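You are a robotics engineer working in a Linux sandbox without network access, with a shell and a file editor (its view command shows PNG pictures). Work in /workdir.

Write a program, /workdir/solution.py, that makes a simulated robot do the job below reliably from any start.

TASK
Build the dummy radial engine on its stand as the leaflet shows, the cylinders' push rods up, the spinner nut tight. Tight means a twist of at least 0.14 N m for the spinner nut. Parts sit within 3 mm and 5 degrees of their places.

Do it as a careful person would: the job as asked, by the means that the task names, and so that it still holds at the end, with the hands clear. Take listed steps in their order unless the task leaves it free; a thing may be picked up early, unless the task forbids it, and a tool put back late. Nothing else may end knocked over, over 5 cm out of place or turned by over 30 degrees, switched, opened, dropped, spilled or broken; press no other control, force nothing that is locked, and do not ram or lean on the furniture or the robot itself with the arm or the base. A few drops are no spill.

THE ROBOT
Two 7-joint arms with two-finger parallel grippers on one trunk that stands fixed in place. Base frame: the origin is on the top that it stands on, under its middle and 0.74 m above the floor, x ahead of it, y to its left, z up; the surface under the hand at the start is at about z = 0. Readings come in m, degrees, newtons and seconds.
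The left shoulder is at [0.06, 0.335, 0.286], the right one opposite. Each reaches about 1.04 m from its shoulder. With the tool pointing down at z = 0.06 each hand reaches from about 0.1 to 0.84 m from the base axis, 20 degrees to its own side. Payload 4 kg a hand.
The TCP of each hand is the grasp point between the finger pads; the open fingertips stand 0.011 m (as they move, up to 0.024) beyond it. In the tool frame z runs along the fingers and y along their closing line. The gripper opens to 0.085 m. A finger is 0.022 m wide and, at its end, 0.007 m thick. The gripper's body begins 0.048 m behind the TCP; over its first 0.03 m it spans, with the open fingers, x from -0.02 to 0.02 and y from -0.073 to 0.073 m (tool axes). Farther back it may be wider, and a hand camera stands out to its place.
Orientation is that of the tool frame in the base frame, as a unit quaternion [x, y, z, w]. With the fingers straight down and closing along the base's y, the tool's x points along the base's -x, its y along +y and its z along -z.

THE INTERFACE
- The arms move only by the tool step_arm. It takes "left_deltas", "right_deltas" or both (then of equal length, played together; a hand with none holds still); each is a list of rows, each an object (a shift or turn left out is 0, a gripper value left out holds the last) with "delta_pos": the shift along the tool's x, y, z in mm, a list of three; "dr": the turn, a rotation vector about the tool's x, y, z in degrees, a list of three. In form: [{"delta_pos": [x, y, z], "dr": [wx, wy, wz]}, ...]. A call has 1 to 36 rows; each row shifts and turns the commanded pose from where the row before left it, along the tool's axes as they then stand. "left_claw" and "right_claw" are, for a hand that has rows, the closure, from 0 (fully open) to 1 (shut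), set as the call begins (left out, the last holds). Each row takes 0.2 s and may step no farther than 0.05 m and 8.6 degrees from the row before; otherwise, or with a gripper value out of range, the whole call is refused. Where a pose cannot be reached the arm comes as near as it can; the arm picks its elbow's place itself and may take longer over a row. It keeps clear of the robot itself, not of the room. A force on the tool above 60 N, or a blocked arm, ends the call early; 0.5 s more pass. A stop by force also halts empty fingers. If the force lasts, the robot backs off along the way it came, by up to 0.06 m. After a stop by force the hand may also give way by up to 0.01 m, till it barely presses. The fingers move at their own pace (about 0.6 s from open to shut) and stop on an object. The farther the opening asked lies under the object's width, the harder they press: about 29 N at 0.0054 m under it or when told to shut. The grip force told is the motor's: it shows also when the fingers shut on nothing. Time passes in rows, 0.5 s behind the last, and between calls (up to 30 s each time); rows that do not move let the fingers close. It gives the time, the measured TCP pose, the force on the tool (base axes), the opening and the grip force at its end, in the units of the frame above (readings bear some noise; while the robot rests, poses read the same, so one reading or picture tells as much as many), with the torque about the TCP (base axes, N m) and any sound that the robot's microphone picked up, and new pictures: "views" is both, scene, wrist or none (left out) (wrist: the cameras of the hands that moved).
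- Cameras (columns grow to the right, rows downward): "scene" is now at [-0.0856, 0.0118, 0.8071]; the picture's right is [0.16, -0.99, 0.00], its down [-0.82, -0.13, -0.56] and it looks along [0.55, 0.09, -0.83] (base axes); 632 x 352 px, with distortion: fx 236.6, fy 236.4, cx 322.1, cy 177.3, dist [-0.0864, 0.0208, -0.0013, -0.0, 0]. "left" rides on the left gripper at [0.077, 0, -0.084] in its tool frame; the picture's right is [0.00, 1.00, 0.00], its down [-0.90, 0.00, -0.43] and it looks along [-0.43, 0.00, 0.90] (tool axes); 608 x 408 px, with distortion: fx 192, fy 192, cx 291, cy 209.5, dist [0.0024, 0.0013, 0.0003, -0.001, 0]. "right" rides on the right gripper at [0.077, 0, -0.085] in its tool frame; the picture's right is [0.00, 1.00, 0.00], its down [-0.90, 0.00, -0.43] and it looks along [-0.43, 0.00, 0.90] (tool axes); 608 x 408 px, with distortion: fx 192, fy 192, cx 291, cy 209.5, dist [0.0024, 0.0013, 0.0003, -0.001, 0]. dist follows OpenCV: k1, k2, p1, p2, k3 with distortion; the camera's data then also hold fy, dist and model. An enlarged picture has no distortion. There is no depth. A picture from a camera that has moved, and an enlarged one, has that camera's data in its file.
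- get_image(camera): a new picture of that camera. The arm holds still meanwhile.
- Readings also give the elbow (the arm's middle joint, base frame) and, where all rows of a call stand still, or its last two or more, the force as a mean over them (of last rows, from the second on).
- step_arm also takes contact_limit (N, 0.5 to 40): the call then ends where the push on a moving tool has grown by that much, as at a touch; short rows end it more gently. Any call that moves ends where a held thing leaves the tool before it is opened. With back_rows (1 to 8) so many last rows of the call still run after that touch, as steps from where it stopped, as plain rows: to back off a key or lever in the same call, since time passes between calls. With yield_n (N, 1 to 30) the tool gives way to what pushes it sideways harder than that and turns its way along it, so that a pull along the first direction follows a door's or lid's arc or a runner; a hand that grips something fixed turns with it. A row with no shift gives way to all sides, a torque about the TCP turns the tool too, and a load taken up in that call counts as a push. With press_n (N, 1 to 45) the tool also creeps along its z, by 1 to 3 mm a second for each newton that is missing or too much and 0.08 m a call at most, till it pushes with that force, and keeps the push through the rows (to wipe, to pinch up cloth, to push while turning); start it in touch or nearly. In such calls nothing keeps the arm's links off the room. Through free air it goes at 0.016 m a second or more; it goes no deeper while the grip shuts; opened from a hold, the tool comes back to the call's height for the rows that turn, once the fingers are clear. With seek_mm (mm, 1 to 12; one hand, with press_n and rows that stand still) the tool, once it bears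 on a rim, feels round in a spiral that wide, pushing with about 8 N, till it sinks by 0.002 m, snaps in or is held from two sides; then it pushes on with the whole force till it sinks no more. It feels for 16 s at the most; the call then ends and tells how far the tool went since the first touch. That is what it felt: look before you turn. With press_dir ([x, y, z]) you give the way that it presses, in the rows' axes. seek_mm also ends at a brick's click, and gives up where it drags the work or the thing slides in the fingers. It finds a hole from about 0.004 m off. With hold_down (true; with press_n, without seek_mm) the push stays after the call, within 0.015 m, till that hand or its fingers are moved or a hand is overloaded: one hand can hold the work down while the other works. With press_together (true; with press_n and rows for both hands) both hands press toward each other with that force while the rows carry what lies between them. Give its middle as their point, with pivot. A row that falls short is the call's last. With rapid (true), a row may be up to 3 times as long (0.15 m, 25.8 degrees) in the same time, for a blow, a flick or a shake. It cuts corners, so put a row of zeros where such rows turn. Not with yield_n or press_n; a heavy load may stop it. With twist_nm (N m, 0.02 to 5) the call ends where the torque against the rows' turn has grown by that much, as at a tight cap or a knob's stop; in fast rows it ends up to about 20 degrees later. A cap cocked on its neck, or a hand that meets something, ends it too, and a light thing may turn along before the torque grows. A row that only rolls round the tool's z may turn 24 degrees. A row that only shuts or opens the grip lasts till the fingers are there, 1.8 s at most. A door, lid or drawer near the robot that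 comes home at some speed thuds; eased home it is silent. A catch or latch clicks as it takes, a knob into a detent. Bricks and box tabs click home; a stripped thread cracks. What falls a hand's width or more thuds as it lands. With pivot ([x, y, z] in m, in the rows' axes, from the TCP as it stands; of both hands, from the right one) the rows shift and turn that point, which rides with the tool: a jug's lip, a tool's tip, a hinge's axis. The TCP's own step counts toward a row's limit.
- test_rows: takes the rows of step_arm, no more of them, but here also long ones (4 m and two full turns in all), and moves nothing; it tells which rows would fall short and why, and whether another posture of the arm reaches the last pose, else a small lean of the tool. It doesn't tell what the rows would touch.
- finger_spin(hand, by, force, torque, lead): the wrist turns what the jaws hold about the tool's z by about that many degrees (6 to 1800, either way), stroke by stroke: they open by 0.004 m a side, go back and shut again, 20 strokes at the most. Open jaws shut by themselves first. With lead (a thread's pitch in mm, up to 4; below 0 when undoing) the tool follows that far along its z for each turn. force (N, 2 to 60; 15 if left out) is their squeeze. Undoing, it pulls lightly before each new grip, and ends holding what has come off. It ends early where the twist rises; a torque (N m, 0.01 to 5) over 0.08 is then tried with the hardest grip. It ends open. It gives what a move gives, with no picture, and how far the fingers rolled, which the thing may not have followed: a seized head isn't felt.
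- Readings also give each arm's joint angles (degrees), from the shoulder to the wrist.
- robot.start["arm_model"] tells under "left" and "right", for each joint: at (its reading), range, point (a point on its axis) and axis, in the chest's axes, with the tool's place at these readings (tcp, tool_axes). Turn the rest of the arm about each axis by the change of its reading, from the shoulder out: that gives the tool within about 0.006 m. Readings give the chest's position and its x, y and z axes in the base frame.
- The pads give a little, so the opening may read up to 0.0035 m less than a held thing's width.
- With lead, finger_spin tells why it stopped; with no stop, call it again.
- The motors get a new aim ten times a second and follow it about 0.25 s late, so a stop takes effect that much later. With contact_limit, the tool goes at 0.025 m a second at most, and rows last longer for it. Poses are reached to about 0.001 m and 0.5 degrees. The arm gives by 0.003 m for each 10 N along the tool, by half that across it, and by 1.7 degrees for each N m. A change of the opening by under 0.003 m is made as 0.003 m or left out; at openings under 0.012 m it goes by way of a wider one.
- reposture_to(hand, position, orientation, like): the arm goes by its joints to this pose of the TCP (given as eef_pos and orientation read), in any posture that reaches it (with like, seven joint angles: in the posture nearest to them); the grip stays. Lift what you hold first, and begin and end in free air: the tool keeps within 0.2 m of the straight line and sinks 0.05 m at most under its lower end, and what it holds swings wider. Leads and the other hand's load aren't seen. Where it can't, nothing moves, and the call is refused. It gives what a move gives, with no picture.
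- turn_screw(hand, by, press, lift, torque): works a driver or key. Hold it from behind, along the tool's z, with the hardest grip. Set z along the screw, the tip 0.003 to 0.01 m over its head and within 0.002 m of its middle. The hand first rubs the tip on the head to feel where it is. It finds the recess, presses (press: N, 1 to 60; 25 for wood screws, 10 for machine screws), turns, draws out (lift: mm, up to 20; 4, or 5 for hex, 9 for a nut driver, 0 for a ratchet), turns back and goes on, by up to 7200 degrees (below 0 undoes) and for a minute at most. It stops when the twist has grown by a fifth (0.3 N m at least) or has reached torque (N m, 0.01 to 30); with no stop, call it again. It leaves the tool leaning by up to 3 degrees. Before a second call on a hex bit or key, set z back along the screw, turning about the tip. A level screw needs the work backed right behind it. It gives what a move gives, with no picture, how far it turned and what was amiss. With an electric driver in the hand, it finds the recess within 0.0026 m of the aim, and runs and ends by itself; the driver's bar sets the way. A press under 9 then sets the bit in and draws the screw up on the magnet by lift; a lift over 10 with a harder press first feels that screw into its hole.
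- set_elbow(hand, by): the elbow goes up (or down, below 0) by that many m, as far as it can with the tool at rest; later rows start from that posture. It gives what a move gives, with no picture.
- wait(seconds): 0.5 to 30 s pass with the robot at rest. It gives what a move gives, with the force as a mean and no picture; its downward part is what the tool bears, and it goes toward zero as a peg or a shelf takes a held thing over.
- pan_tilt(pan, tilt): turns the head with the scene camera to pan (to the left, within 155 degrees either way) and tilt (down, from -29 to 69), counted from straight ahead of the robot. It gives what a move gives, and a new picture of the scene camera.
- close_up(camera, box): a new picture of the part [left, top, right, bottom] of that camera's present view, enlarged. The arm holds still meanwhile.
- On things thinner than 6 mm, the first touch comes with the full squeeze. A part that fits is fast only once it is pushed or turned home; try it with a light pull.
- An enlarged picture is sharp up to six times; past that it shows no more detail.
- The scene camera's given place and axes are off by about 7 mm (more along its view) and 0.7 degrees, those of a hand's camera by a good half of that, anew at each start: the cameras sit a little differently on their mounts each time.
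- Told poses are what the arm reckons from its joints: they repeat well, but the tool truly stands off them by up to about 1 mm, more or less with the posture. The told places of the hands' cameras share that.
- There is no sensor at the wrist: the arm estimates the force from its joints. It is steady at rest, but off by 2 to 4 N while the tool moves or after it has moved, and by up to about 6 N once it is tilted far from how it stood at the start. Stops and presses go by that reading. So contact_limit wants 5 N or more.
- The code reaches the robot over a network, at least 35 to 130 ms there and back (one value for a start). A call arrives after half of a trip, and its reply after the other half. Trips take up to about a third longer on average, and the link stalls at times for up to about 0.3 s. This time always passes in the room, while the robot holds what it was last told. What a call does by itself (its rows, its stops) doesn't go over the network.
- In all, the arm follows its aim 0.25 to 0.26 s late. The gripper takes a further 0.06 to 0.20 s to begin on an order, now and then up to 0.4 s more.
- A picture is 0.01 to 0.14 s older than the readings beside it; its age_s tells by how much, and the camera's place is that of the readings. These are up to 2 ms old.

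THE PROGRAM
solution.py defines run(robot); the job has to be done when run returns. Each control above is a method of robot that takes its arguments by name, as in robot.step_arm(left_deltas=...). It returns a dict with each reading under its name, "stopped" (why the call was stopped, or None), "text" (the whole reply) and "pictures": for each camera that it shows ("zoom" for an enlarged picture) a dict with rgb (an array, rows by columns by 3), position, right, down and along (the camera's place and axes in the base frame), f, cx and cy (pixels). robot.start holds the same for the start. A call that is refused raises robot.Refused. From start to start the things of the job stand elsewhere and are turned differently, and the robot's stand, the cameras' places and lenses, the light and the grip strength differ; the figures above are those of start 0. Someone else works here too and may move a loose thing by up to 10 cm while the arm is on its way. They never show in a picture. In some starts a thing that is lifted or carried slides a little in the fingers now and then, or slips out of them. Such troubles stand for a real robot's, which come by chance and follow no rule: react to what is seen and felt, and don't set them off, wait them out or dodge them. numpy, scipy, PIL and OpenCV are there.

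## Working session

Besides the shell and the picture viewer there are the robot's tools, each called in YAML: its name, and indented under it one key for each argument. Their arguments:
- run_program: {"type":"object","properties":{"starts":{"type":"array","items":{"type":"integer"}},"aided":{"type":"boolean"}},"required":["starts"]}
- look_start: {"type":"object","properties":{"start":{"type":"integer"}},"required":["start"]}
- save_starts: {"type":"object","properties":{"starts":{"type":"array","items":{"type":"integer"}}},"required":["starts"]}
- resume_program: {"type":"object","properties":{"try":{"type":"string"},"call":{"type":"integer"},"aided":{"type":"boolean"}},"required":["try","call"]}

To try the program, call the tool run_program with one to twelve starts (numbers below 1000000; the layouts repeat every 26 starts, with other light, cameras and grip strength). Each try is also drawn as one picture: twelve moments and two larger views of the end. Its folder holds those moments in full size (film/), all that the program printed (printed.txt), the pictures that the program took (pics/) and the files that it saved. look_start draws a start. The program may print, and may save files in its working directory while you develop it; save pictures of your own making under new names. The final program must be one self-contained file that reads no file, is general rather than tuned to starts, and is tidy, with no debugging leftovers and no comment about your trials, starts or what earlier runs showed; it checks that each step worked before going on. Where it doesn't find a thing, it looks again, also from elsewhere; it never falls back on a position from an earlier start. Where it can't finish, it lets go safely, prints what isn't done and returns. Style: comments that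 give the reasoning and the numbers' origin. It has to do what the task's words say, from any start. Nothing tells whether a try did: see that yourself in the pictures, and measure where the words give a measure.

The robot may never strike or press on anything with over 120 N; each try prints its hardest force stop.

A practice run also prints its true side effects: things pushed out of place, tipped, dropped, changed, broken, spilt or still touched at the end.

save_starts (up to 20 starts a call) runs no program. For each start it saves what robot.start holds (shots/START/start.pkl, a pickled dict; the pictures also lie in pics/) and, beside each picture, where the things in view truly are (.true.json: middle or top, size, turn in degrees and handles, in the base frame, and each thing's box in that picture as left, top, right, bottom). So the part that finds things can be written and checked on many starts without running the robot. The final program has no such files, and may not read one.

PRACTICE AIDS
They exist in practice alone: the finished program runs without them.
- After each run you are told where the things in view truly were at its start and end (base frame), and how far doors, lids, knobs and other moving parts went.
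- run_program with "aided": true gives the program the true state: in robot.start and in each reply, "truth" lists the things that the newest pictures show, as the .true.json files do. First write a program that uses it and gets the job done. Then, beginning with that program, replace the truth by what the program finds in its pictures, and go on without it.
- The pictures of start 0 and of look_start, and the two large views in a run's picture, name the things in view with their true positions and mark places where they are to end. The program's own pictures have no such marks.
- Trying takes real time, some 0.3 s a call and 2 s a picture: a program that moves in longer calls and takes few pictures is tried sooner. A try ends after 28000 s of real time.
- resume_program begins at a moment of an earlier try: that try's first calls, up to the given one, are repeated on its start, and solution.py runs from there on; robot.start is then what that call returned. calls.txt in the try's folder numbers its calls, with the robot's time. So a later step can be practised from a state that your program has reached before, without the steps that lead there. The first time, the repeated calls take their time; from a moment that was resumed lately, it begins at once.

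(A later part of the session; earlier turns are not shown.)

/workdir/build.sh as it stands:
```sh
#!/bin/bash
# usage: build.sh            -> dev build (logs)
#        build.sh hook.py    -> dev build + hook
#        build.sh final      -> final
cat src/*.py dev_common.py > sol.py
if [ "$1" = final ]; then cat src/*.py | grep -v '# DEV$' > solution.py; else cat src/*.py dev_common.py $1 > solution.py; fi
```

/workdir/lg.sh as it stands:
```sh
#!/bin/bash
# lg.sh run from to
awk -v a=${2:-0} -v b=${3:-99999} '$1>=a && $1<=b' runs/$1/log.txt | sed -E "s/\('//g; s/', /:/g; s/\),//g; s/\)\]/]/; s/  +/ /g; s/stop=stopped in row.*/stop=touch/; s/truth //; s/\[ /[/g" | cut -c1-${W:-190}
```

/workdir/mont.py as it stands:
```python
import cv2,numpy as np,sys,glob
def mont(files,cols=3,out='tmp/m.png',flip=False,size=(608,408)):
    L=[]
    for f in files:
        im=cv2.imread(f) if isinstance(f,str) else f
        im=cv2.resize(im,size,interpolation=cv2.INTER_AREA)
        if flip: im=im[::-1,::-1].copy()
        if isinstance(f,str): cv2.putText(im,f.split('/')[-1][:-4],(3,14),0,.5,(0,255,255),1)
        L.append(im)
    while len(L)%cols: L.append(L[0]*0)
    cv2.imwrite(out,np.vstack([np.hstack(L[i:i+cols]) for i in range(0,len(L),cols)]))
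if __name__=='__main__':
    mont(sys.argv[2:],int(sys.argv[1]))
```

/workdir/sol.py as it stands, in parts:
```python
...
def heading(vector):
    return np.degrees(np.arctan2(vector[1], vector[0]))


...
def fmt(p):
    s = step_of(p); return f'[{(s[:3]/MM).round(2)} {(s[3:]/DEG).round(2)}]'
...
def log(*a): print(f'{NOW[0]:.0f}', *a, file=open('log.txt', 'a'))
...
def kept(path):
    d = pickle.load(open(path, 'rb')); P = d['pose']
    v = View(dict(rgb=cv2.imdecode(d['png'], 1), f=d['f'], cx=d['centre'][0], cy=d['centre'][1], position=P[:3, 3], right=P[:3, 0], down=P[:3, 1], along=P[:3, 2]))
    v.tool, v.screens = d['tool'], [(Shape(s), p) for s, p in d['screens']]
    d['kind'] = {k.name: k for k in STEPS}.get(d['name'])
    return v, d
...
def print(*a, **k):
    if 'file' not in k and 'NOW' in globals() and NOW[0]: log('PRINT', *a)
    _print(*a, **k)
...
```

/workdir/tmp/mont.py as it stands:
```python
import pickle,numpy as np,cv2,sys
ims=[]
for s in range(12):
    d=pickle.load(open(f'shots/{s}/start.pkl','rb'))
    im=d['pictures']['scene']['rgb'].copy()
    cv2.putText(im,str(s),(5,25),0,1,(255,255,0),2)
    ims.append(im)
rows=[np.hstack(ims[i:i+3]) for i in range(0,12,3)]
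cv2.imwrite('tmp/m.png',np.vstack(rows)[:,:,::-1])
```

resume_program:
  try: "runs/028_start6"
  call: 371
  aided: true

```text
start 6: the program ran to its end; ended at 796 s after 25 calls; force stops 0; side effects: none; picture: runs/029_start6/film.png
truly, at the start (base frame, m): finned cylinder middle [0.596, 0.264, 0.015], turned -47.0 degrees; finned cylinder middle [0.785, 0.066, 0.015], turned -3.0 degrees; finned cylinder middle [0.396, 0.351, 0.015], turned -151.0 degrees; finned cylinder middle [0.534, 0.096, 0.015], turned 94.0 degrees; finned cylinder middle [0.808, 0.248, 0.015], turned 81.0 degrees; finned cylinder middle [0.613, 0.178, 0.015], turned 126.0 degrees; finned cylinder middle [0.731, 0.264, 0.015], turned 42.0 degrees; crankcase cover middle [0.297, 0.291, 0.015], turned 72.0 degrees; ignition ring middle [0.328, 0.116, 0.005], turned 19.0 degrees; drive hub middle [0.296, 0.209, 0.006], turned 81.0 degrees; wooden propeller middle [0.622, 0.349, 0.006], turned -167.0 degrees; propeller washer middle [0.158, 0.314, 0.016], turned -157.0 degrees; spinner nut middle [0.146, 0.141, 0.013], turned -126.0 degrees; leaflet middle [0.43, -0.07, 0.133], turned 179.0 degrees
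truly, at the end (base frame, m): finned cylinder middle [0.496, 0.171, 0.059], turned -38.0 degrees; finned cylinder middle [0.45, 0.148, 0.059], turned -90.0 degrees; finned cylinder middle [0.405, 0.171, 0.059], turned -141.0 degrees; finned cylinder middle [0.475, 0.26, 0.059], turned 65.0 degrees; finned cylinder middle [0.393, 0.22, 0.059], turned 167.0 degrees; finned cylinder middle [0.425, 0.259, 0.059], turned 115.0 degrees; crankcase cover middle [0.45, 0.207, 0.083], turned 71.0 degrees; ignition ring middle [0.451, 0.207, 0.087], turned 16.0 degrees; drive hub middle [0.45, 0.207, 0.104], turned 78.0 degrees; wooden propeller middle [0.45, 0.207, 0.116], turned 178.0 degrees; propeller washer middle [0.45, 0.207, 0.124], turned -127.0 degrees; spinner nut middle [0.45, 0.207, 0.143], turned -113.0 degrees; leaflet middle [0.43, -0.07, 0.133], turned 179.0 degrees; washer peg middle [0.158, 0.314, 0.011], turned -157.0 degrees
.0, 0.116), ('propell', -127.0, 0.124), ('spinner', -113.0, 0.143)]
spin t 768.0 head -137.7 q7 96.1 z 0.1532 T [0.01, 0.27, 0.15] F [0.5, 0.2, 0.1] w 0.038 0.2 the twist at the wrist rose to the torque asked for None 49.0 [('wooden ', 178.0, 0.116), ('propell', -127.0, 0.124), ('spinner', -113.0, 0.143)]
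spin t 779.6 head -142.4 q7 100.0 z 0.1531 T [0.02, 0.34, 0.05] F [0.5, -0.3, -0.9] w 0.0384 0.1 the twist at the wrist rose to the torque asked for None 2.0 [('wooden ', 178.0, 0.116), ('propell', -127.0, 0.124), ('spinner', -113.0, 0.143)]
shut t 781.4 head -142.4 q7 100.0 z 0.1532 T [-0.01, 0.36, 0.06] F [0.6, -0.4, -0.7] w 0.0256 21.4 None None None [('wooden ', 178.0, 0.116), ('propell', -127.0, 0.124), ('spinner', -113.0, 0.143)]
turn t 783.0 head -145.0 q7 102.1 z 0.153 T [-0.1, 0.42, 0.21] F [1.3, 0.3, -1.6] w 0.0256 21.2 None None None [('wooden ', 178.0, 0.116), ('propell', -127.0, 0.124), ('spinner', -113.0, 0.143)]
turn t 784.6 head -148.1 q7 104.7 z 0.153 T [-0.1, 0.39, 0.24] F [0.6, 0.5, -0.5] w 0.0256 21.9 None None None [('wooden ', 178.0, 0.116), ('propell', -127.0, 0.124), ('spinner', -113.0, 0.143)]
turn t 786.3 head -151.0 q7 107.1 z 0.153 T [-0.01, 0.31, 0.24] F [0.5, 0.0, 0.4] w 0.0256 21.8 None None None [('wooden ', 178.0, 0.116), ('propell', -127.0, 0.124), ('spinner', -113.0, 0.143)]
turn t 787.9 head -154.0 q7 109.4 z 0.153 T [0.1, 0.4, 0.2] F [3.6, -0.2, -0.5] w 0.026 21.5 None None None [('wooden ', 178.0, 0.116), ('propell', -127.0, 0.124), ('spinner', -113.0, 0.143)]
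turn t 789.5 head -157.0 q7 111.8 z 0.153 T [-0.16, 0.08, 0.2] F [-1.5, 0.7, -0.6] w 0.026 21.8 None None None [('wooden ', 178.0, 0.116), ('propell', -127.0, 0.124), ('spinner', -113.0, 0.143)]
turn t 791.1 head -160.0 q7 114.2 z 0.153 T [0.04, 0.37, 0.13] F [1.2, 0.0, -1.1] w 0.026 22.1 None None None [('wooden ', 178.0, 0.116), ('propell', -127.0, 0.124), ('spinner', -113.0, 0.143)]
turn t 792.7 head -163.2 q7 116.9 z 0.153 T [-0.14, 0.33, 0.12] F [1.3, 0.8, -0.9] w 0.026 21.7 None None None [('wooden ', 178.0, 0.116), ('propell', -127.0, 0.124), ('spinner', -113.0, 0.143)]
turn t 794.4 head -166.3 q7 119.3 z 0.153 T [-0.05, 0.19, 0.07] F [-0.5, 0.4, -0.6] w 0.0256 21.2 None None None [('wooden ', 178.0, 0.116), ('propell', -127.0, 0.124), ('spinner', -113.0, 0.143)]
open t 795.8 head -166.3 q7 119.3 z 0.153 T [-0.07, 0.18, 0.04] F [-0.1, 0.5, -0.6] w 0.034 0.1 None None None [('wooden ', 178.0, 0.116), ('propell', -127.0, 0.124), ('spinner', -113.0, 0.143)]
```

```bash
cd /workdir && cat > tmp/h.py <<'E'

def run(robot):
    side = 'left'
    def yaw():
        r = robot.get_image(camera=side)
        T = r['truth']['things'] if isinstance(r['truth'], dict) else r['truth']
        return [(t['yaw'], t['centre'][2]) for t in T if t['name'] in ('spinner nut',)]
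    def say(tag, r):
        q = Rotation.from_quat(r[side + '_orientation']).as_matrix()
        log(tag, 'head', round(heading(q[:, 0]), 1), 'T', r[side + '_ft_torque'][2], 'w', r[side + '_gripper_width'], r[side + '_gripper_force'], str(r['stopped'])[:50], r.get('sound'), r.get('fingers rolled'), yaw())
    say('start', robot.start)
    for k in range(12):
        r = robot.finger_spin(hand=side, by=90, force=8, torque=0.05, lead=1.25); say('spin .05', r)
        if r['stopped']: break
    log(r['text'][:900])
    for tq in 0.05, 0.08, 0.1, 0.14, 0.17, 0.2, 0.2, 0.25, 0.25, 0.3, 0.3, 0.4:
        r = robot.finger_spin(hand=side, by=60, force=15, torque=tq); say(f'spin {tq}', r)
    log(r['text'][:900])
E
./build.sh tmp/h.py; grep finger_spin runs/028_start41/calls.txt; grep finger_spin runs/028_start1/calls.txt; for s in 1 41 3 7 18 5; do python - <<E
import sys; sys.path.insert(0,'/workdir')
import json,glob
E
done
```

```text
352 624.5 s finger_spin
353 695.8 s finger_spin
354 735.7 s finger_spin
355 746.9 s finger_spin
373 653.5 s finger_spin
374 724.9 s finger_spin
375 760.5 s finger_spin
376 772.0 s finger_spin
```

resume_program:
  try: "runs/028_start6"
  call: 370
  aided: true

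```text
start 6: the program ran to its end; ended at 935 s after 29 calls; force stops 0; side effects: none; picture: runs/030_start6/film.png
truly, at the start (base frame, m): finned cylinder middle [0.596, 0.264, 0.015], turned -47.0 degrees; finned cylinder middle [0.785, 0.066, 0.015], turned -3.0 degrees; finned cylinder middle [0.396, 0.351, 0.015], turned -151.0 degrees; finned cylinder middle [0.534, 0.096, 0.015], turned 94.0 degrees; finned cylinder middle [0.808, 0.248, 0.015], turned 81.0 degrees; finned cylinder middle [0.613, 0.178, 0.015], turned 126.0 degrees; finned cylinder middle [0.731, 0.264, 0.015], turned 42.0 degrees; crankcase cover middle [0.297, 0.291, 0.015], turned 72.0 degrees; ignition ring middle [0.328, 0.116, 0.005], turned 19.0 degrees; drive hub middle [0.296, 0.209, 0.006], turned 81.0 degrees; wooden propeller middle [0.622, 0.349, 0.006], turned -167.0 degrees; propeller washer middle [0.158, 0.314, 0.016], turned -157.0 degrees; spinner nut middle [0.146, 0.141, 0.013], turned -126.0 degrees; leaflet middle [0.43, -0.07, 0.133], turned 179.0 degrees
truly, at the end (base frame, m): finned cylinder middle [0.496, 0.171, 0.059], turned -38.0 degrees; finned cylinder middle [0.45, 0.148, 0.059], turned -90.0 degrees; finned cylinder middle [0.405, 0.171, 0.059], turned -141.0 degrees; finned cylinder middle [0.475, 0.26, 0.059], turned 65.0 degrees; finned cylinder middle [0.393, 0.22, 0.059], turned 167.0 degrees; finned cylinder middle [0.425, 0.259, 0.059], turned 115.0 degrees; finned cylinder middle [0.507, 0.22, 0.059], turned 13.0 degrees; crankcase cover middle [0.45, 0.207, 0.083], turned 71.0 degrees; ignition ring middle [0.451, 0.207, 0.087], turned 16.0 degrees; drive hub middle [0.45, 0.207, 0.104], turned 78.0 degrees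; wooden propeller middle [0.45, 0.207, 0.116], turned 178.0 degrees; propeller washer middle [0.45, 0.207, 0.124], turned -127.0 degrees; spinner nut middle [0.45, 0.207, 0.143], turned -113.0 degrees; leaflet middle [0.43, -0.07, 0.133], turned 179.0 degrees; washer peg middle [0.158, 0.314, 0.011], turned -157.0 degrees
```

```bash
cd /workdir && cut -c1-700 runs/030_start6/log.txt
```

```text
0 start head 125.0 T 0.19 w 0.038 0.0 None None 900.0 [(15.0, 0.143)]
0 spin .05 head 155.4 T 0.11 w 0.038 0.0 None None 90.0 [(-71.0, 0.143)]
0 spin .05 head 137.5 T 0.16 w 0.0396 0.1 the twist at the wrist rose to the torque asked fo None 11.0 [(-97.0, 0.143)]
0 t: 768.6
left_eef_pos: [0.4499, 0.2075, 0.1526]
left_orientation: [0.362, 0.932, -0.002, -0.002]
left_ft_force: [1.2, -0.1, -0.5]
left_mean force: [1.28, -0.08, -0.48]
left_ft_torque: [0.01, 0.3, 0.16]
left_gripper_width: 0.0396
left_gripper_force: 0.1
left_joint angles: [-23.7, 41.3, -65.0, 105.5, 42.3, 62.0, 164.6]
left_elbow: [0.3071, 0.4479, 0.6062]
right_eef_pos: [0.6651, -0.3287, 0.6007]
right_orientation: [0.332, 0.749, 0.23, 0.526]
right_ft_force: [1.3, -1.0, 0.8]
right_mean force: [1.12, -1.05, 0.96]
right_ft_torque: [0.13, 0.19, 0.17]
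right_gripper_width: 0.0852
right_gripper_force: 0.1
right_joint angles: [6.4, -0.2, 6.2, 90.3, 1.2, 19.9, 131.1]
right_elbow: [0.06, -0.335, 0.7071]
chest position: [-0.0, 0.0001, 0.2858]
chest axes: [[1.0, 0.0, 0.0], [0.0, 1.0, 0.0], [0.0, 0.0, 1.0]]
head pan, tilt: [18.7, 62.1]
fingers rolled: 11.0
strokes: 2
stopped: the twist at the wrist ros
0 spin 0.05 head -168.1 T 0.13 w 0.0388 0.1 the twist at the wrist rose to the torque asked fo None 1.0 [(-99.0, 0.143)]
0 spin 0.08 head -169.4 T 0.08 w 0.038 0.1 the twist at the wrist rose to the torque asked fo None 1.0 [(-101.0, 0.143)]
0 spin 0.1 head -170.8 T 0.07 w 0.038 0.0 the twist at the wrist rose to the torque asked fo None 1.0 [(-103.0, 0.143)]
0 spin 0.14 head -174.2 T 0.16 w 0.038 0.1 the twist at the wrist rose to the torque asked fo None 2.0 [(-107.0, 0.143)]
0 spin 0.17 head -177.6 T 0.13 w 0.038 0.0 the twist at the wrist rose to the torque asked fo None 2.0 [(-110.0, 0.143)]
0 spin 0.2 head 176.6 T 0.13 w 0.038 0.1 the twist at the wrist rose to the torque asked fo None 2.0 [(-113.0, 0.143)]
0 spin 0.2 head 175.1 T 0.12 w 0.038 0.0 the twist at the wrist rose to the torque asked fo None 2.0 [(-113.0, 0.143)]
0 spin 0.25 head 172.7 T 0.16 w 0.0384 0.1 the twist at the wrist rose to the torque asked fo None 2.0 [(-113.0, 0.143)]
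0 spin 0.25 head 171.1 T 0.0 w 0.0384 0.0 the twist at the wrist rose to the torque asked fo None 1.0 [(-113.0, 0.143)]
0 spin 0.3 head 164.9 T 0.2 w 0.0388 0.0 None None 60.0 [(-113.0, 0.143)]
0 spin 0.3 head 153.9 T 0.12 w 0.0392 0.0 None None 60.0 [(-113.0, 0.143)]
0 spin 0.4 head 155.2 T 0.19 w 0.0392 0.1 None None 60.0 [(-113.0, 0.143)]
0 t: 934.5
left_eef_pos: [0.4498, 0.2074, 0.1529]
left_orientation: [0.215, 0.977, 0.001, 0.003]
left_ft_force: [-0.8, -0.1, -1.6]
left_mean force: [-0.67, 0.02, -1.18]
left_ft_torque: [0.07, 0.14, 0.19]
left_gripper_width: 0.0392
left_gripper_force: 0.1
left_joint angles: [-22.4, 39.3, -62.2, 106.0, 40.5, 60.0, 148.7]
left_elbow: [0.2987, 0.438, 0.6149]
right_eef_pos: [0.6651, -0.3287, 0.6007]
right_orientation: [0.332, 0.749, 0.23, 0.526]
right_ft_force: [0.9, -1.1, 1.0]
right_mean force: [0.92, -1.18, 1.0]
right_ft_torque: [0.1, 0.2, 0.19]
right_gripper_width: 0.0852
right_gripper_force: 0.0
right_joint angles: [6.4, -0.2, 6.2, 90.3, 1.2, 19.9, 131.1]
right_elbow: [0.06, -0.335, 0.7071]
chest position: [-0.0, 0.0001, 0.2858]
chest axes: [[1.0, 0.0, 0.0], [0.0, 1.0, 0.0], [0.0, 0.0, 1.0]]
head pan, tilt: [18.7, 62.1]
fingers rolled: 60.0
strokes: 2
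```

```bash
cd /workdir && grep -n "PLAN spinner" runs/028_start8/log.txt | head -3; W=175 ./lg.sh 028_start8 520 900 | grep -v -E "glide margin|survey" | cut -c1-175 | head -90
```

```text
34:119 PLAN spinner nut right [0.288 0.13  0.013] span 26 leans [-30.  60.] open 42 cost 147 fetch drawn
142:557 PLAN spinner nut left [ 0.12  -0.21   0.016] span 26 leans [15.] open 42 cost 76 fetch 
149:591 PLAN spinner nut left [ 0.12  -0.21   0.016] span 26 leans [15.] open 42 cost 63 fetch 
521 held 73 propeller 1.27 [[0.04 -0.05 0.05] [-0. -0.23 1.28]] w=24.1 wooden p d=[0.9 0.5 0.2] yaw 0.0 tilt 0
524 depth [[0.48 0.08 0.66] [0. -0. -0.2]] [1.7 -2.8 2.3] True
527 FITTED 74 propeller 0.77 [[0.16 0.22 0.33] [-0.17 -0.2 0.56]] wooden p d=[1.3 -0.2 -0.5] yaw 1.0 tilt 0
528 PLAN washer left [0.172 0.336 0.016] span 24 leans [30.] open 40 cost 36 
539 found 76 washer yaw -0 up 1.00 m 2.80 [0.172 0.337 0.016] [was:3.65 was:3.31 was:2.22] propelle d=[0.8 0.3 0. ] yaw -164.0 tilt 0
545 shut z=36.8 off=[[0.28 0.34 0.34] [-0.22 0.15 -0.06]] F=[-1.3 -2.2 1.5] w=24.1 stop=None
551 held 77 washer 1.56 [[0.13 -0.02 -0.1 ] [0. -0.02 0. ]] w=24.1 propelle d=[0.8 -1. -0.3] yaw -164.0 tilt 2
553 depth [[-0.35 0.09 4.81] [-0.14 0.02 -0.04]] [-2.2 -2.8 2. ] True
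556 FITTED 78 washer 0.97 [[-0.28 0.23 0.13] [-0. 0.01 -0. ]] propelle d=[1.3 -0.2 -0.5] yaw -162.0 tilt 0
557 PLAN spinner nut left [0.12 -0.21 0.016] span 26 leans [15.] open 42 cost 76 fetch 
576 found 80 spinner nut yaw -123 up 1.00 m 1.58 [0.119 -0.21 0.017] [spi:2.63 spi:2.6 spi:1.99] spinner d=[-0.8 0. -0.5] yaw 58.0 tilt 0
582 shut z=29.1 off=[[-0.25 0.11 -0.07] [0.06 0.11 0.15]] F=[-0.8 -1.7 0.5] w=25.2 stop=None
586 held 81 spinner nut 1.3 [[-1.27 -0.06 -0.33] [0.01 0.01 0. ]] w=25.2 spinner d=[0.6 -0.4 -0.3] yaw 58.0 tilt 0
589 set down z=28.8 off=[[0.35 -0.3 -1.66] [0.05 0.12 0.26]] F=[1.2 -0.7 4.5] w=25.2 stop=None
591 PLAN spinner nut left [0.12 -0.21 0.016] span 26 leans [15.] open 42 cost 63 fetch 
593 found 83 spinner nut yaw -123 up 1.00 m 1.93 [0.12 -0.211 0.017] [spi:2.98 spi:2.32 spi:1.95] spinner d=[0.2 -0.8 -0.5] yaw 57.0 tilt 0
599 shut z=28.8 off=[[0.28 0.52 0.38] [0.04 0.11 0.26]] F=[-0.5 -1.7 0.3] w=25.2 stop=None
603 held 84 spinner nut 1.32 [[-0.12 -0.09 -0.13] [0. 0.01 0. ]] w=25.2 spinner d=[0.2 -0.6 -0.6] yaw 57.0 tilt 0
606 set down z=28.8 off=[[0.07 -0.36 -1.85] [0.05 0.12 0.26]] F=[1.5 -1.8 4.5] w=25.2 stop=None
609 PLAN spinner nut left [0.12 -0.21 0.016] span 26 leans [15.] open 42 cost 63 fetch 
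611 found 86 spinner nut yaw -123 up 1.00 m 1.75 [0.121 -0.21 0.017] [spi:2.8 spi:2.68 spi:1.97] spinner d=[0.8 0.5 -0.5] yaw 57.0 tilt 0
617 shut z=29.0 off=[[0.22 -0.3 0.16] [0.04 0.11 0.26]] F=[-0.3 -1.5 1.1] w=25.2 stop=None
620 held 87 spinner nut 1.33 [[0.14 -0.07 0. ] [0. 0.01 0. ]] w=25.2 spinner d=[1.2 -0.8 0.2] yaw 57.0 tilt 0
624 set down z=28.7 off=[[-0. 0. 0.] [-0. -0. 0.]] F=[-1.3 -3.3 1.2] w=25.2 stop=touch
626 PLAN spinner nut left [0.12 -0.21 0.016] span 26 leans [15.] open 42 cost 63 fetch 
629 found 89 spinner nut yaw -123 up 1.00 m 1.97 [0.12 -0.21 0.017] [spi:3.02 spi:2.67 spi:1.95] spinner d=[0.7 -0.7 -0.5] yaw 56.0 tilt 0
634 shut z=28.8 off=[[0.48 0.02 0.44] [0.04 0.11 0.26]] F=[-0.5 -0.3 1.2] w=25.2 stop=None
638 held 90 spinner nut 1.36 [[-0.16 -0.09 -0.15] [0. -0. 0.]] w=24.8 spinner d=[0.5 -0.8 0.1] yaw 56.0 tilt 0
641 set down z=28.5 off=[[0. 0. -0.] [-0. -0. 0.]] F=[-0.6 -0.5 1.7] w=24.8 stop=touch
643 PLAN spinner nut left [0.12 -0.21 0.016] span 26 leans [15.] open 42 cost 63 fetch 
646 found 92 spinner nut yaw -123 up 1.00 m 1.93 [0.12 -0.211 0.017] [spi:2.98 spi:2.67 spi:1.96] spinner d=[-0.2 -0.7 -0.5] yaw 56.0 tilt 0
652 shut z=28.8 off=[[0.31 0.35 0.39] [0.04 0.11 0.26]] F=[1.6 -3.3 0.5] w=24.8 stop=None
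656 held 93 spinner nut 1.36 [[-0.32 -0.09 0.07] [0. 0.03 0. ]] w=24.8 spinner d=[0.1 -0.7 -0.7] yaw 56.0 tilt 0
659 set down z=29.0 off=[[0. 0. 0.] [0. 0. 0.]] F=[0.1 -2.5 1.1] w=24.8 stop=touch
662 PLAN spinner nut left [0.12 -0.21 0.016] span 26 leans [15.] open 42 cost 63 fetch 
664 found 95 spinner nut yaw -123 up 1.00 m 1.91 [0.12 -0.21 0.017] [spi:2.96 spi:2.61 spi:2.01] spinner d=[0.1 -0.1 -0.5] yaw 56.0 tilt 0
670 shut z=29.1 off=[[0.12 0.43 0.03] [0.15 -0.02 0.16]] F=[-1.1 -3.8 0. ] w=24.8 stop=None
671 ! step_arm stopped in row 4 (left hand): the held thing left the tool; the commanded pose is now the measured one None [(array([0.124, -0.211, 0.029] array([0.124, -0.211,
671 PRINT Setback: the spinner nut slipped out.
678 found 97 spinner nut yaw -0 up 1.00 m 1.91 [0.12 -0.21 0.017] [spi:2.81 spi:2.6 spi:1.92] spinner d=[0.1 -1. -0.5] yaw 56.0 tilt 0
678 PLAN spinner nut left [0.12 -0.21 0.017] span 26 leans [15.] open 42 cost 77 fetch 
682 found 99 spinner nut yaw -0 up 1.00 m 2.01 [0.12 -0.21 0.017] [spi:3.06 spi:2.72 spi:1.99] spinner d=[0.1 -1. -0.5] yaw 56.0 tilt 0
689 shut z=29.0 off=[[-0.04 0.3 0.09] [-0.03 -0.05 0.18]] F=[-0.1 -2.2 0.5] w=25.2 stop=None
692 held 100 spinner nut 1.35 [[0.42 -0.07 -0.16] [0.01 -0.01 0. ]] w=25.2 spinner d=[0.7 -1.3 -0.4] yaw 56.0 tilt 0
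695 set down z=28.9 off=[[0.47 -0.52 -2.01] [-0.02 -0.06 0.18]] F=[1.4 -0.1 4.4] w=25.2 stop=None
698 PLAN spinner nut left [0.12 -0.21 0.016] span 26 leans [15.] open 42 cost 53 fetch 
700 found 102 spinner nut yaw -0 up 1.00 m 1.91 [0.12 -0.21 0.017] [spi:2.96 spi:2.62 spi:2.01] spinner d=[0.1 -0.2 -0.5] yaw 56.0 tilt 0
706 shut z=29.1 off=[[-0.12 -0.14 -0.04] [-0.03 -0.05 0.18]] F=[1.5 -2.2 -0.2] w=25.2 stop=None
710 held 103 spinner nut 1.36 [[0.49 -0.04 0.16] [0. 0.02 0. ]] w=25.2 spinner d=[0.4 -1.3 -0.7] yaw 56.0 tilt 0
713 set down z=29.1 off=[[0.49 -0.06 -1.91] [-0.03 -0.03 0.18]] F=[1. -0.8 3.5] w=25.2 stop=None
716 PLAN spinner nut left [0.12 -0.21 0.016] span 26 leans [15.] open 42 cost 53 fetch 
718 found 105 spinner nut yaw -0 up 1.00 m 2.04 [0.12 -0.21 0.017] [spi:3.09 spi:2.75 spi:1.95] spinner d=[-0. -1.1 -0.5] yaw 56.0 tilt 0
724 shut z=28.7 off=[[0.12 -0.27 0.44] [-0.15 -0.15 0.16]] F=[0.7 -3. 0.5] w=25.2 stop=None
728 held 106 spinner nut 1.35 [[0. -0.06 -0.08] [0. 0.02 0. ]] w=25.2 spinner d=[0.4 -1.4 -0.2] yaw 56.0 tilt 0
731 set down z=28.6 off=[[0.34 0.2 -1.54] [-0.15 -0.13 0.16]] F=[0.5 -1. 4.3] w=25.2 stop=None
733 PLAN spinner nut left [0.12 -0.21 0.016] span 26 leans [15.] open 42 cost 53 fetch 
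736 found 108 spinner nut yaw -0 up 1.00 m 1.97 [0.12 -0.21 0.017] [spi:3.02 spi:2.67 spi:1.99] spinner d=[0.5 -1.1 -0.5] yaw 56.0 tilt 0
741 shut z=29.3 off=[[0.28 0.12 -0.14] [-0.01 -0.05 0.07]] F=[-0.3 -2.9 0.5] w=25.2 stop=None
745 held 109 spinner nut 1.34 [[0.64 -0.07 0.07] [0.01 -0.02 0. ]] w=25.2 spinner d=[0.4 -1. 0.5] yaw 56.0 tilt 0
748 set down z=29.4 off=[[0. 0. 0.] [0. 0. 0.]] F=[0.4 -0.1 1.5] w=25.2 stop=touch
750 PLAN spinner nut left [0.12 -0.21 0.016] span 26 leans [15.] open 42 cost 53 fetch 
753 found 111 spinner nut yaw -0 up 1.00 m 2.01 [0.12 -0.21 0.017] [spi:3.06 spi:2.65 spi:2.02] spinner d=[0.1 -1.1 -0.5] yaw 56.0 tilt 0
758 shut z=29.3 off=[[0.58 0.1 -0.06] [-0.01 -0.05 0.07]] F=[0.2 -1.2 0.8] w=25.2 stop=None
762 held 112 spinner nut 1.35 [[-0.21 -0.06 -0.2 ] [0. 0.02 0. ]] w=25.2 spinner d=[0.2 -0.7 -0.4] yaw 56.0 tilt 0
765 set down z=28.7 off=[[1.1 0.36 -1.51] [-0.14 -0.13 0.05]] F=[-0.4 -1.6 4.4] w=25.2 stop=None
767 PLAN spinner nut left [0.12 -0.21 0.016] span 26 leans [15.] open 42 cost 53 fetch 
769 found 114 spinner nut yaw -0 up 1.00 m 1.90 [0.12 -0.21 0.017] [spi:2.95 spi:2.54 spi:1.98] spinner d=[0.8 -0.8 -0.5] yaw 56.0 tilt 0
775 shut z=29.3 off=[[0.17 0.04 -0.17] [-0.03 -0.05 0.18]] F=[0.1 -1.8 0.9] w=25.2 stop=None
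779 held 115 spinner nut 1.36 [[0.24 -0.1 0.09] [0.01 0.01 0. ]] w=25.2 spinner d=[0.1 -0.4 -0.1] yaw 57.0 tilt 0
782 set down z=29.1 off=[[0.97 -0.42 -1.79] [-0.15 -0.14 0.16]] F=[0.1 0.3 4.7] w=25.2 stop=None
784 PLAN spinner nut left [0.12 -0.21 0.016] span 26 leans [15.] open 42 cost 53 fetch 
787 found 117 spinner nut yaw -0 up 1.00 m 1.88 [0.12 -0.21 0.017] [spi:2.93 spi:2.59 spi:1.93] spinner d=[1. -0.2 -0.5] yaw 57.0 tilt 0
793 shut z=29.6 off=[[-0.4 -0.29 -0.63] [-0.03 -0.05 0.18]] F=[0.5 0. 3.3] w=25.2 stop=None
796 held 118 spinner nut 1.32 [[0.96 -0.08 0.5 ] [0. 0.01 0. ]] w=25.2 spinner d=[0.8 -1.3 0.1] yaw 57.0 tilt 0
800 set down z=29.5 off=[[0. -0. 0.] [0. -0. 0.]] F=[0.6 -2. 0.5] w=25.2 stop=touch
802 PLAN spinner nut left [0.12 -0.21 0.016] span 26 leans [15.] open 42 cost 53 fetch 
804 found 120 spinner nut yaw -0 up 1.00 m 1.98 [0.12 -0.21 0.017] [spi:3.03 spi:2.69 spi:1.89] spinner d=[0.1 -0.4 -0.5] yaw 57.0 tilt 0
810 shut z=28.6 off=[[-0.07 -0.41 0.49] [-0.15 -0.15 0.16]] F=[1. 0.6 -0.2] w=25.2 stop=None
814 held 121 spinner nut 1.32 [[-0.33 -0.03 0.01] [-0. 0.05 -0. ]] w=25.2 spinner d=[0.5 -1.3 -0.8] yaw 57.0 tilt 0
817 set down z=28.4 off=[[0.13 -0.23 -1.21] [-0.16 -0.1 0.16]] F=[1. -2.3 4.2] w=25.2 stop=None
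819 PLAN spinner nut left [0.12 -0.21 0.016] span 26 leans [15.] open 42 cost 53 fetch 
821 found 123 spinner nut yaw -0 up 1.00 m 1.99 [0.12 -0.211 0.017] [spi:3.04 spi:2.62 spi:1.94] spinner d=[0.1 -0.5 -0.5] yaw 57.0 tilt 0
827 shut z=28.9 off=[[0.35 0.49 0.3 ] [-0.15 -0.15 0.16]] F=[-0.6 -1.3 0. ] w=25.2 stop=None
831 held 124 spinner nut 1.36 [[-0.18 -0.05 0.11] [0. 0.04 0. ]] w=25.2 spinner d=[1.1 -0.8 -0.6] yaw 57.0 tilt 0
834 set down z=28.7 off=[[0.34 0.07 -1.4 ] [-0.14 0.01 0.16]] F=[-0.6 -0.5 4.2] w=25.2 stop=None
836 PLAN spinner nut left [0.12 -0.21 0.016] span 26 leans [15.] open 42 cost 53 fetch 
838 found 126 spinner nut yaw -0 up 1.00 m 1.90 [0.12 -0.21 0.017] [spi:2.95 spi:2.61 spi:1.94] spinner d=[0.9 -1.1 -0.5] yaw 58.0 tilt 0
844 shut z=29.1 off=[[0.08 -0.21 0.02] [-0.11 -0.03 -0.06]] F=[-0.5 -1.4 0. ] w=25.2 stop=None
848 held 127 spinner nut 1.38 [[0.32 -0.08 0.07] [0.01 0.03 0. ]] w=25.2 spinner d=[0.7 -1. -0.5] yaw 58.0 tilt 0
851 set down z=28.9 off=[[0.33 -0.22 -1.79] [-0.1 -0. -0.06]] F=[-0.6 -0.3 4.6] w=25.2 stop=None
```

```bash
cd /workdir && W=185 ./lg.sh 028_start54 520 1140 | grep -v -E "survey" | cut -c1-185 | head -100
```

```text
520 ! step_arm stopped in row 4 (left hand): the held thing left the tool; the commanded pose is now the measured one None [(array([0.66 , 0.18 , 0.128] array([0.66 , 0.18 , 0.062] 0.0,
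520 PRINT Setback: the spinner nut slipped out.
527 found 91 spinner nut yaw -111 up -0.00 m 2.08 [0.669 0.179 0.013] [spi:2.98 spi:2.72 spi:1.84] spinner d=[0.4 0.2 -0. ] yaw -24.0 tilt 90
527 PLAN spinner nut left [0.669 0.179 0.013] span 34 leans [-0. 9.] open 50 cost 201 fetch 
539 found 93 spinner nut yaw -110 up -0.00 m 2.16 [0.669 0.179 0.013] [spi:3.21 spi:2.95 spi:2.61] spinner d=[0.2 -0.4 -0. ] yaw -24.0 tilt 90
539 glide margin [0.019]
546 shut z=27.3 off=[[0.14 -0.39 -0.18] [0.02 -0.16 0.03]] F=[0. -3.5 2.4] w=33.1 stop=None
551 held 94 spinner nut 1.06 [[-0.03 0.02 0.1 ] [0. -0.01 0. ]] w=33.1 spinner d=[-0.1 0.3 0.7] yaw 3.0 tilt 97
554 set down z=27.1 off=[[-0. -0. -0.] [-0. -0. -0.]] F=[0.4 -2.9 1.5] w=33.1 stop=touch
559 found 96 spinner nut yaw -68 up -0.16 m 1.63 [0.658 0.18 0.013] [spi:2.53 spi:2.52 spi:2.51] spinner d=[-1.9 -1.1 0.7] yaw -8.0 tilt 99
559 PLAN spinner nut left [0.658 0.18 0.013] span 26 leans [-45. 54.] open 42 cost 160 fetch 
576 found 99 spinner nut yaw -69 up -0.16 m 2.15 [0.66 0.181 0.013] [spi:3.05 spi:2.78 spi:2.08] spinner d=[-0.4 -0.2 0.7] yaw -8.0 tilt 99
576 found 100 None [-0.069 -0.107 0.012] [] finned c d=[-474.7 -273.1 -47. ] yaw -174.0 tilt 0
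576 PLAN spinner nut left [0.66 0.181 0.013] span 26 leans [-45. 54.] open 42 cost 158 fetch 
591 found 103 spinner nut yaw -69 up -0.16 m 2.13 [0.659 0.181 0.013] [spi:3.03 spi:2.85 spi:2.08] spinner d=[-0.7 -0.2 0.7] yaw -8.0 tilt 99
591 found 104 None [-0.068 -0.107 0.012] [] finned c d=[-474.1 -273.2 -47. ] yaw -174.0 tilt 0
591 PLAN spinner nut left [0.659 0.181 0.013] span 26 leans [-45. 54.] open 42 cost 146 fetch 
606 found 107 spinner nut yaw -69 up -0.16 m 2.13 [0.659 0.181 0.013] [spi:3.03 spi:2.86 spi:2.19] spinner d=[-0.6 -0.2 0.7] yaw -8.0 tilt 99
606 found 108 None [-0.07 -0.106 0.012] [] finned c d=[-475.7 -272.4 -47. ] yaw -174.0 tilt 0
606 PLAN spinner nut left [0.659 0.181 0.013] span 26 leans [-45. 54.] open 42 cost 158 fetch 
620 found 111 spinner nut yaw -69 up -0.16 m 2.10 [0.66 0.18 0.013] [spi:3.0 spi:2.78 spi:2.15] spinner d=[-0.5 -0.5 0.7] yaw -8.0 tilt 99
620 found 112 None [-0.069 -0.107 0.012] [] finned c d=[-474.9 -272.8 -47. ] yaw -174.0 tilt 0
620 PRINT Setback: the spinner nut cannot be made out from close by.
624 PLAN spinner nut left [0.66 0.18 0.013] span 26 leans [-45. 54.] open 42 cost 167 fetch 
641 found 115 spinner nut yaw -69 up -0.16 m 2.19 [0.659 0.181 0.013] [spi:3.09 spi:2.81 spi:2.13] spinner d=[-0.7 -0.2 0.7] yaw -8.0 tilt 99
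641 found 116 None [-0.07 -0.106 0.012] [] finned c d=[-475.6 -272.4 -47. ] yaw -174.0 tilt 0
641 PLAN spinner nut left [0.659 0.181 0.013] span 26 leans [-45. 54.] open 42 cost 151 fetch 
657 found 119 spinner nut yaw -69 up -0.16 m 2.12 [0.659 0.18 0.013] [spi:3.02 spi:2.8 spi:2.15] spinner d=[-0.7 -0.6 0.7] yaw -8.0 tilt 99
657 found 120 None [-0.069 -0.107 0.012] [] finned c d=[-475.1 -273.1 -47. ] yaw -174.0 tilt 0
657 PLAN spinner nut left [0.659 0.18 0.013] span 26 leans [-45. 54.] open 42 cost 167 fetch 
674 found 123 spinner nut yaw -69 up -0.16 m 2.11 [0.659 0.181 0.013] [spi:3.01 spi:2.83 spi:2.15] spinner d=[-0.9 -0.2 0.7] yaw -8.0 tilt 99
674 found 124 None [-0.07 -0.106 0.012] [] finned c d=[-476.1 -272.3 -47. ] yaw -174.0 tilt 0
674 PLAN spinner nut left [0.659 0.181 0.013] span 26 leans [-45. 54.] open 42 cost 160 fetch 
690 found 127 spinner nut yaw -68 up -0.16 m 2.11 [0.659 0.181 0.013] [spi:3.01 spi:2.85 spi:2.18] spinner d=[-1. -0.3 0.7] yaw -8.0 tilt 99
690 found 128 None [-0.069 -0.107 0.012] [] finned c d=[-475. -273.3 -47. ] yaw -174.0 tilt 0
690 PRINT Setback: the spinner nut cannot be made out from close by.
694 PLAN spinner nut left [0.659 0.181 0.013] span 26 leans [-45. 54.] open 42 cost 175 fetch 
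709 found 131 spinner nut yaw -69 up -0.16 m 2.16 [0.659 0.181 0.013] [spi:3.06 spi:2.8 spi:2.04] spinner d=[-0.6 -0.3 0.7] yaw -8.0 tilt 99
709 found 132 None [-0.068 -0.107 0.012] [] finned c d=[-474.5 -273.4 -47. ] yaw -174.0 tilt 0
709 PLAN spinner nut left [0.659 0.181 0.013] span 26 leans [-45. 54.] open 42 cost 165 fetch 
724 found 135 spinner nut yaw -69 up -0.16 m 2.20 [0.659 0.181 0.013] [spi:3.1 spi:2.84 spi:2.19] spinner d=[-0.6 -0.3 0.7] yaw -8.0 tilt 99
724 found 136 None [-0.069 -0.107 0.012] [] finned c d=[-475.2 -273. -47. ] yaw -174.0 tilt 0
724 PLAN spinner nut left [0.659 0.181 0.013] span 26 leans [-45. 54.] open 42 cost 174 fetch 
740 found 139 spinner nut yaw -69 up -0.16 m 2.11 [0.659 0.181 0.013] [spi:3.01 spi:2.82 spi:2.18] spinner d=[-0.9 -0.1 0.7] yaw -8.0 tilt 99
740 found 140 None [-0.069 -0.107 0.012] [] finned c d=[-474.6 -273.1 -47. ] yaw -174.0 tilt 0
740 PLAN spinner nut left [0.659 0.181 0.013] span 26 leans [-45. 54.] open 42 cost 178 fetch 
756 found 143 spinner nut yaw -71 up -0.16 m 2.10 [0.659 0.181 0.013] [spi:3.0 spi:2.85 spi:2.14] spinner d=[-0.6 -0.3 0.7] yaw -8.0 tilt 99
756 found 144 None [-0.069 -0.107 0.012] [] finned c d=[-474.6 -273.3 -47. ] yaw -174.0 tilt 0
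756 PRINT Setback: the spinner nut cannot be made out from close by.
759 PLAN spinner nut left [0.659 0.181 0.013] span 26 leans [-45. 54.] open 42 cost 152 fetch 
773 found 147 spinner nut yaw -69 up -0.16 m 2.13 [0.659 0.181 0.013] [spi:3.03 spi:2.81 spi:2.19] spinner d=[-0.8 -0.1 0.7] yaw -8.0 tilt 99
773 found 148 None [-0.07 -0.106 0.012] [] finned c d=[-475.7 -272.5 -47. ] yaw -174.0 tilt 0
773 PLAN spinner nut left [0.659 0.181 0.013] span 26 leans [-45. 54.] open 42 cost 165 fetch 
788 found 151 spinner nut yaw -69 up -0.16 m 2.13 [0.659 0.181 0.013] [spi:3.03 spi:2.79 spi:2.15] spinner d=[-0.8 -0.2 0.7] yaw -8.0 tilt 99
788 found 152 None [-0.069 -0.107 0.012] [] finned c d=[-475.4 -272.7 -47. ] yaw -174.0 tilt 0
788 PLAN spinner nut left [0.659 0.181 0.013] span 26 leans [-45. 54.] open 42 cost 180 fetch 
804 found 155 spinner nut yaw -69 up -0.16 m 2.15 [0.659 0.181 0.013] [spi:3.05 spi:2.77 spi:2.15] spinner d=[-0.9 -0.2 0.7] yaw -8.0 tilt 99
804 found 156 None [-0.07 -0.107 0.012] [] finned c d=[-475.9 -272.9 -47. ] yaw -174.0 tilt 0
804 PLAN spinner nut left [0.659 0.181 0.013] span 26 leans [-45. 54.] open 42 cost 158 fetch 
818 found 159 spinner nut yaw -69 up -0.16 m 2.10 [0.659 0.181 0.013] [spi:3.0 spi:2.84 spi:2.04] spinner d=[-0.8 -0.3 0.7] yaw -8.0 tilt 99
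818 found 160 None [-0.069 -0.107 0.012] [] finned c d=[-475.5 -272.7 -47. ] yaw -174.0 tilt 0
818 PRINT Setback: the spinner nut cannot be made out from close by.
822 PLAN spinner nut left [0.659 0.181 0.013] span 26 leans [-45. 54.] open 42 cost 161 fetch 
836 found 163 spinner nut yaw -69 up -0.16 m 2.17 [0.659 0.181 0.013] [spi:3.07 spi:2.91 spi:2.12] spinner d=[-0.7 -0.3 0.7] yaw -8.0 tilt 99
836 found 164 None [-0.068 -0.108 0.012] [] finned c d=[-473.8 -274. -47. ] yaw -174.0 tilt 0
836 PLAN spinner nut left [0.659 0.181 0.013] span 26 leans [-45. 54.] open 42 cost 165 fetch 
851 found 167 spinner nut yaw -69 up -0.16 m 2.09 [0.659 0.181 0.013] [spi:2.99 spi:2.85 spi:2.12] spinner d=[-0.7 -0.3 0.7] yaw -8.0 tilt 99
851 found 168 None [-0.069 -0.107 0.012] [] finned c d=[-474.5 -273.4 -47. ] yaw -174.0 tilt 0
851 PLAN spinner nut left [0.659 0.181 0.013] span 26 leans [-45. 54.] open 42 cost 184 fetch 
866 found 171 spinner nut yaw -69 up -0.16 m 2.08 [0.659 0.181 0.013] [spi:2.98 spi:2.82 spi:2.13] spinner d=[-0.6 -0.3 0.7] yaw -8.0 tilt 99
866 found 172 None [-0.069 -0.107 0.012] [] finned c d=[-475. -272.7 -47. ] yaw -174.0 tilt 0
866 PLAN spinner nut left [0.659 0.181 0.013] span 26 leans [-45. 54.] open 42 cost 174 fetch 
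882 found 175 spinner nut yaw -68 up -0.16 m 2.11 [0.659 0.181 0.013] [spi:3.01 spi:2.79 spi:2.08] spinner d=[-0.9 -0.1 0.7] yaw -8.0 tilt 99
882 found 176 None [-0.069 -0.107 0.012] [] finned c d=[-475.4 -272.6 -47. ] yaw -174.0 tilt 0
882 PRINT Setback: the spinner nut cannot be made out from close by.
888 PLAN spinner nut left [0.659 0.181 0.013] span 26 leans [-45. 54.] open 42 cost 151 fetch 
902 found 179 spinner nut yaw -69 up -0.16 m 2.19 [0.659 0.181 0.013] [spi:3.09 spi:2.83 spi:2.07] spinner d=[-0.7 -0.3 0.7] yaw -8.0 tilt 99
902 found 180 None [-0.068 -0.108 0.012] [] finned c d=[-473.7 -273.8 -47. ] yaw -174.0 tilt 0
902 PLAN spinner nut left [0.659 0.181 0.013] span 26 leans [-45. 54.] open 42 cost 156 fetch 
916 found 183 spinner nut yaw -68 up -0.16 m 2.14 [0.659 0.181 0.013] [spi:3.04 spi:2.84 spi:2.15] spinner d=[-0.7 -0.3 0.7] yaw -8.0 tilt 99
916 found 184 None [-0.069 -0.107 0.012] [] finned c d=[-475. -273.1 -47. ] yaw -174.0 tilt 0
916 PLAN spinner nut left [0.659 0.181 0.013] span 26 leans [-45. 54.] open 42 cost 178 fetch 
932 found 187 spinner nut yaw -69 up -0.16 m 2.12 [0.659 0.181 0.013] [spi:3.02 spi:2.8 spi:2.07] spinner d=[-0.9 -0.1 0.7] yaw -8.0 tilt 99
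932 found 188 None [-0.068 -0.108 0.012] [] finned c d=[-474. -273.6 -47. ] yaw -174.0 tilt 0
932 PLAN spinner nut left [0.659 0.181 0.013] span 26 leans [-45. 54.] open 42 cost 148 fetch 
947 found 191 spinner nut yaw -69 up -0.16 m 2.18 [0.659 0.181 0.013] [spi:3.08 spi:2.78 spi:2.11] spinner d=[-0.6 -0.2 0.7] yaw -8.0 tilt 99
947 found 192 None [-0.068 -0.108 0.012] [] finned c d=[-473.8 -273.9 -47. ] yaw -174.0 tilt 0
947 PRINT Setback: the spinner nut cannot be made out from close by.
952 PLAN spinner nut left [0.659 0.181 0.013] span 26 leans [-45. 54.] open 42 cost 152 fetch 
966 found 195 spinner nut yaw -69 up -0.16 m 2.18 [0.659 0.181 0.013] [spi:3.08 spi:2.77 spi:2.06] spinner d=[-0.7 -0.2 0.7] yaw -8.0 tilt 99
966 found 196 None [-0.069 -0.107 0.012] [] finned c d=[-475.3 -272.9 -47. ] yaw -174.0 tilt 0
966 PLAN spinner nut left [0.659 0.181 0.013] span 26 leans [-45. 54.] open 42 cost 191 fetch 
982 found 199 spinner nut yaw -69 up -0.16 m 2.19 [0.659 0.181 0.013] [spi:3.09 spi:2.78 spi:2.12] spinner d=[-0.6 -0.4 0.7] yaw -8.0 tilt 99
982 found 200 None [-0.068 -0.108 0.012] [] finned c d=[-473.8 -273.9 -47. ] yaw -174.0 tilt 0
982 PLAN spinner nut left [0.659 0.181 0.013] span 26 leans [-45. 54.] open 42 cost 186 fetch 
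998 found 203 spinner nut yaw -68 up -0.16 m 2.07 [0.659 0.181 0.013] [spi:2.97 spi:2.86 spi:2.1] spinner d=[-0.7 -0.3 0.7] yaw -8.0 tilt 99
998 found 204 None [-0.069 -0.107 0.012] [] finned c d=[-474.6 -273.1 -47. ] yaw -174.0 tilt 0
998 PLAN spinner nut left [0.659 0.181 0.013] span 31 leans [-0. -0.] open 47 cost 192 fetch 
1004 found 206 spinner nut yaw -69 up -0.16 m 2.18 [0.66 0.181 0.013] [spi:3.23 spi:2.9 spi:2.7] spinner d=[-0. -0.2 0.7] yaw -8.0 tilt 99
1004 glide margin [0.019]
```

```bash
cd /workdir && awk '$2>=558 && $2<=660' runs/028_start54/calls.txt | tr '\n' ';' | cut -c1-900; echo; ls runs/028_start54/s*.pkl | tr '\n' ' ' | sed 's#runs/028_start54/##g'; cat > tmp/a.py <<'E'
import sys; sys.path.insert(0,'/workdir')
from sol import *
import sol, glob, time; sol.log=lambda *a:None
for n in 95,96,99,103,107,111:
    try: v,d=kept(glob.glob(f'runs/028_start54/k{n:03d}*')[0])
    except IndexError: continue
    print(n, fmt(v.tool), fmt(d['guess']) if d['guess'] is not None else None)
E
python tmp/a.py 2>&1 | tail
```

```text
357 558.6 s reposture_to;358 558.7 s get_image;359 558.8 s close_up;360 562.2 s reposture_to;361 567.2 s reposture_to;362 568.5 s reposture_to;363 569.8 s step_arm;364 569.9 s get_image;365 571.2 s reposture_to;366 576.0 s reposture_to;367 576.0 s get_image;368 576.1 s close_up;369 576.5 s close_up;370 583.1 s reposture_to;371 584.4 s reposture_to;372 585.2 s step_arm;373 585.2 s get_image;374 586.5 s reposture_to;375 591.2 s reposture_to;376 591.2 s get_image;377 591.4 s close_up;378 591.8 s close_up;379 597.4 s reposture_to;380 598.6 s reposture_to;381 599.3 s step_arm;382 599.4 s get_image;383 600.9 s reposture_to;384 605.8 s reposture_to;385 605.9 s get_image;386 606.0 s close_up;387 606.5 s close_up;388 612.1 s reposture_to;389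 613.2 s reposture_to;390 613.9 s step_arm;391 614.0 s get_image;392 615.4 s reposture_to;393 620.4 s reposture_to;394 620.5 s get_image;395 620.6 s close_up;

s053.pkl s060.pkl s088.pkl s114.pkl s136.pkl s159.pkl s180.pkl s201.pkl s223.pkl s241.pkl s258.pkl s275.pkl s294.pkl s311.pkl s319.pkl s335.pkl s356.pkl s396.pkl s434.pkl s471.pkl s508.pkl s545.pkl s582.pkl s625.pkl s644.pkl s662.pkl s684.pkl 96 [[631.7  196.3  132.29] [164.1  -43.92  36.23]] [[664.33 164.84  15.3 ] [-93.28  62.44  79.67]]
99 [[464.4  141.92 371.77] [-113.27 -113.36  -24.98]] [[665.52 165.62  15.3 ] [-92.4   63.22  78.92]]
103 [[464.24 142.24 371.62] [-113.41 -113.53  -24.77]] [[665.21 165.61  15.3 ] [-92.32  63.28  78.85]]
107 [[464.18 141.21 371.97] [-113.68 -113.17  -24.89]] [[665.29 165.67  15.3 ] [-92.5   63.13  79.  ]]
111 [[464.22 141.59 371.38] [-113.32 -113.27  -24.9 ]] [[665.44 165.31  15.3 ] [-92.36  63.25  78.89]]
```

```bash
cd /workdir && ls runs/028_start54/v09[5-9]* runs/028_start54/v10[0-2]*; grep -E "^(569|570|585) " runs/028_start54/log.txt; python mont.py 2 runs/028_start54/v097_survey.jpg runs/028_start54/v101_survey.jpg
```

```text
runs/028_start54/v095_survey.jpg
runs/028_start54/v097_survey.jpg
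runs/028_start54/v098_survey.jpg
runs/028_start54/v101_survey.jpg
runs/028_start54/v102_survey.jpg
570 survey 97 0
585 survey 101 0
```

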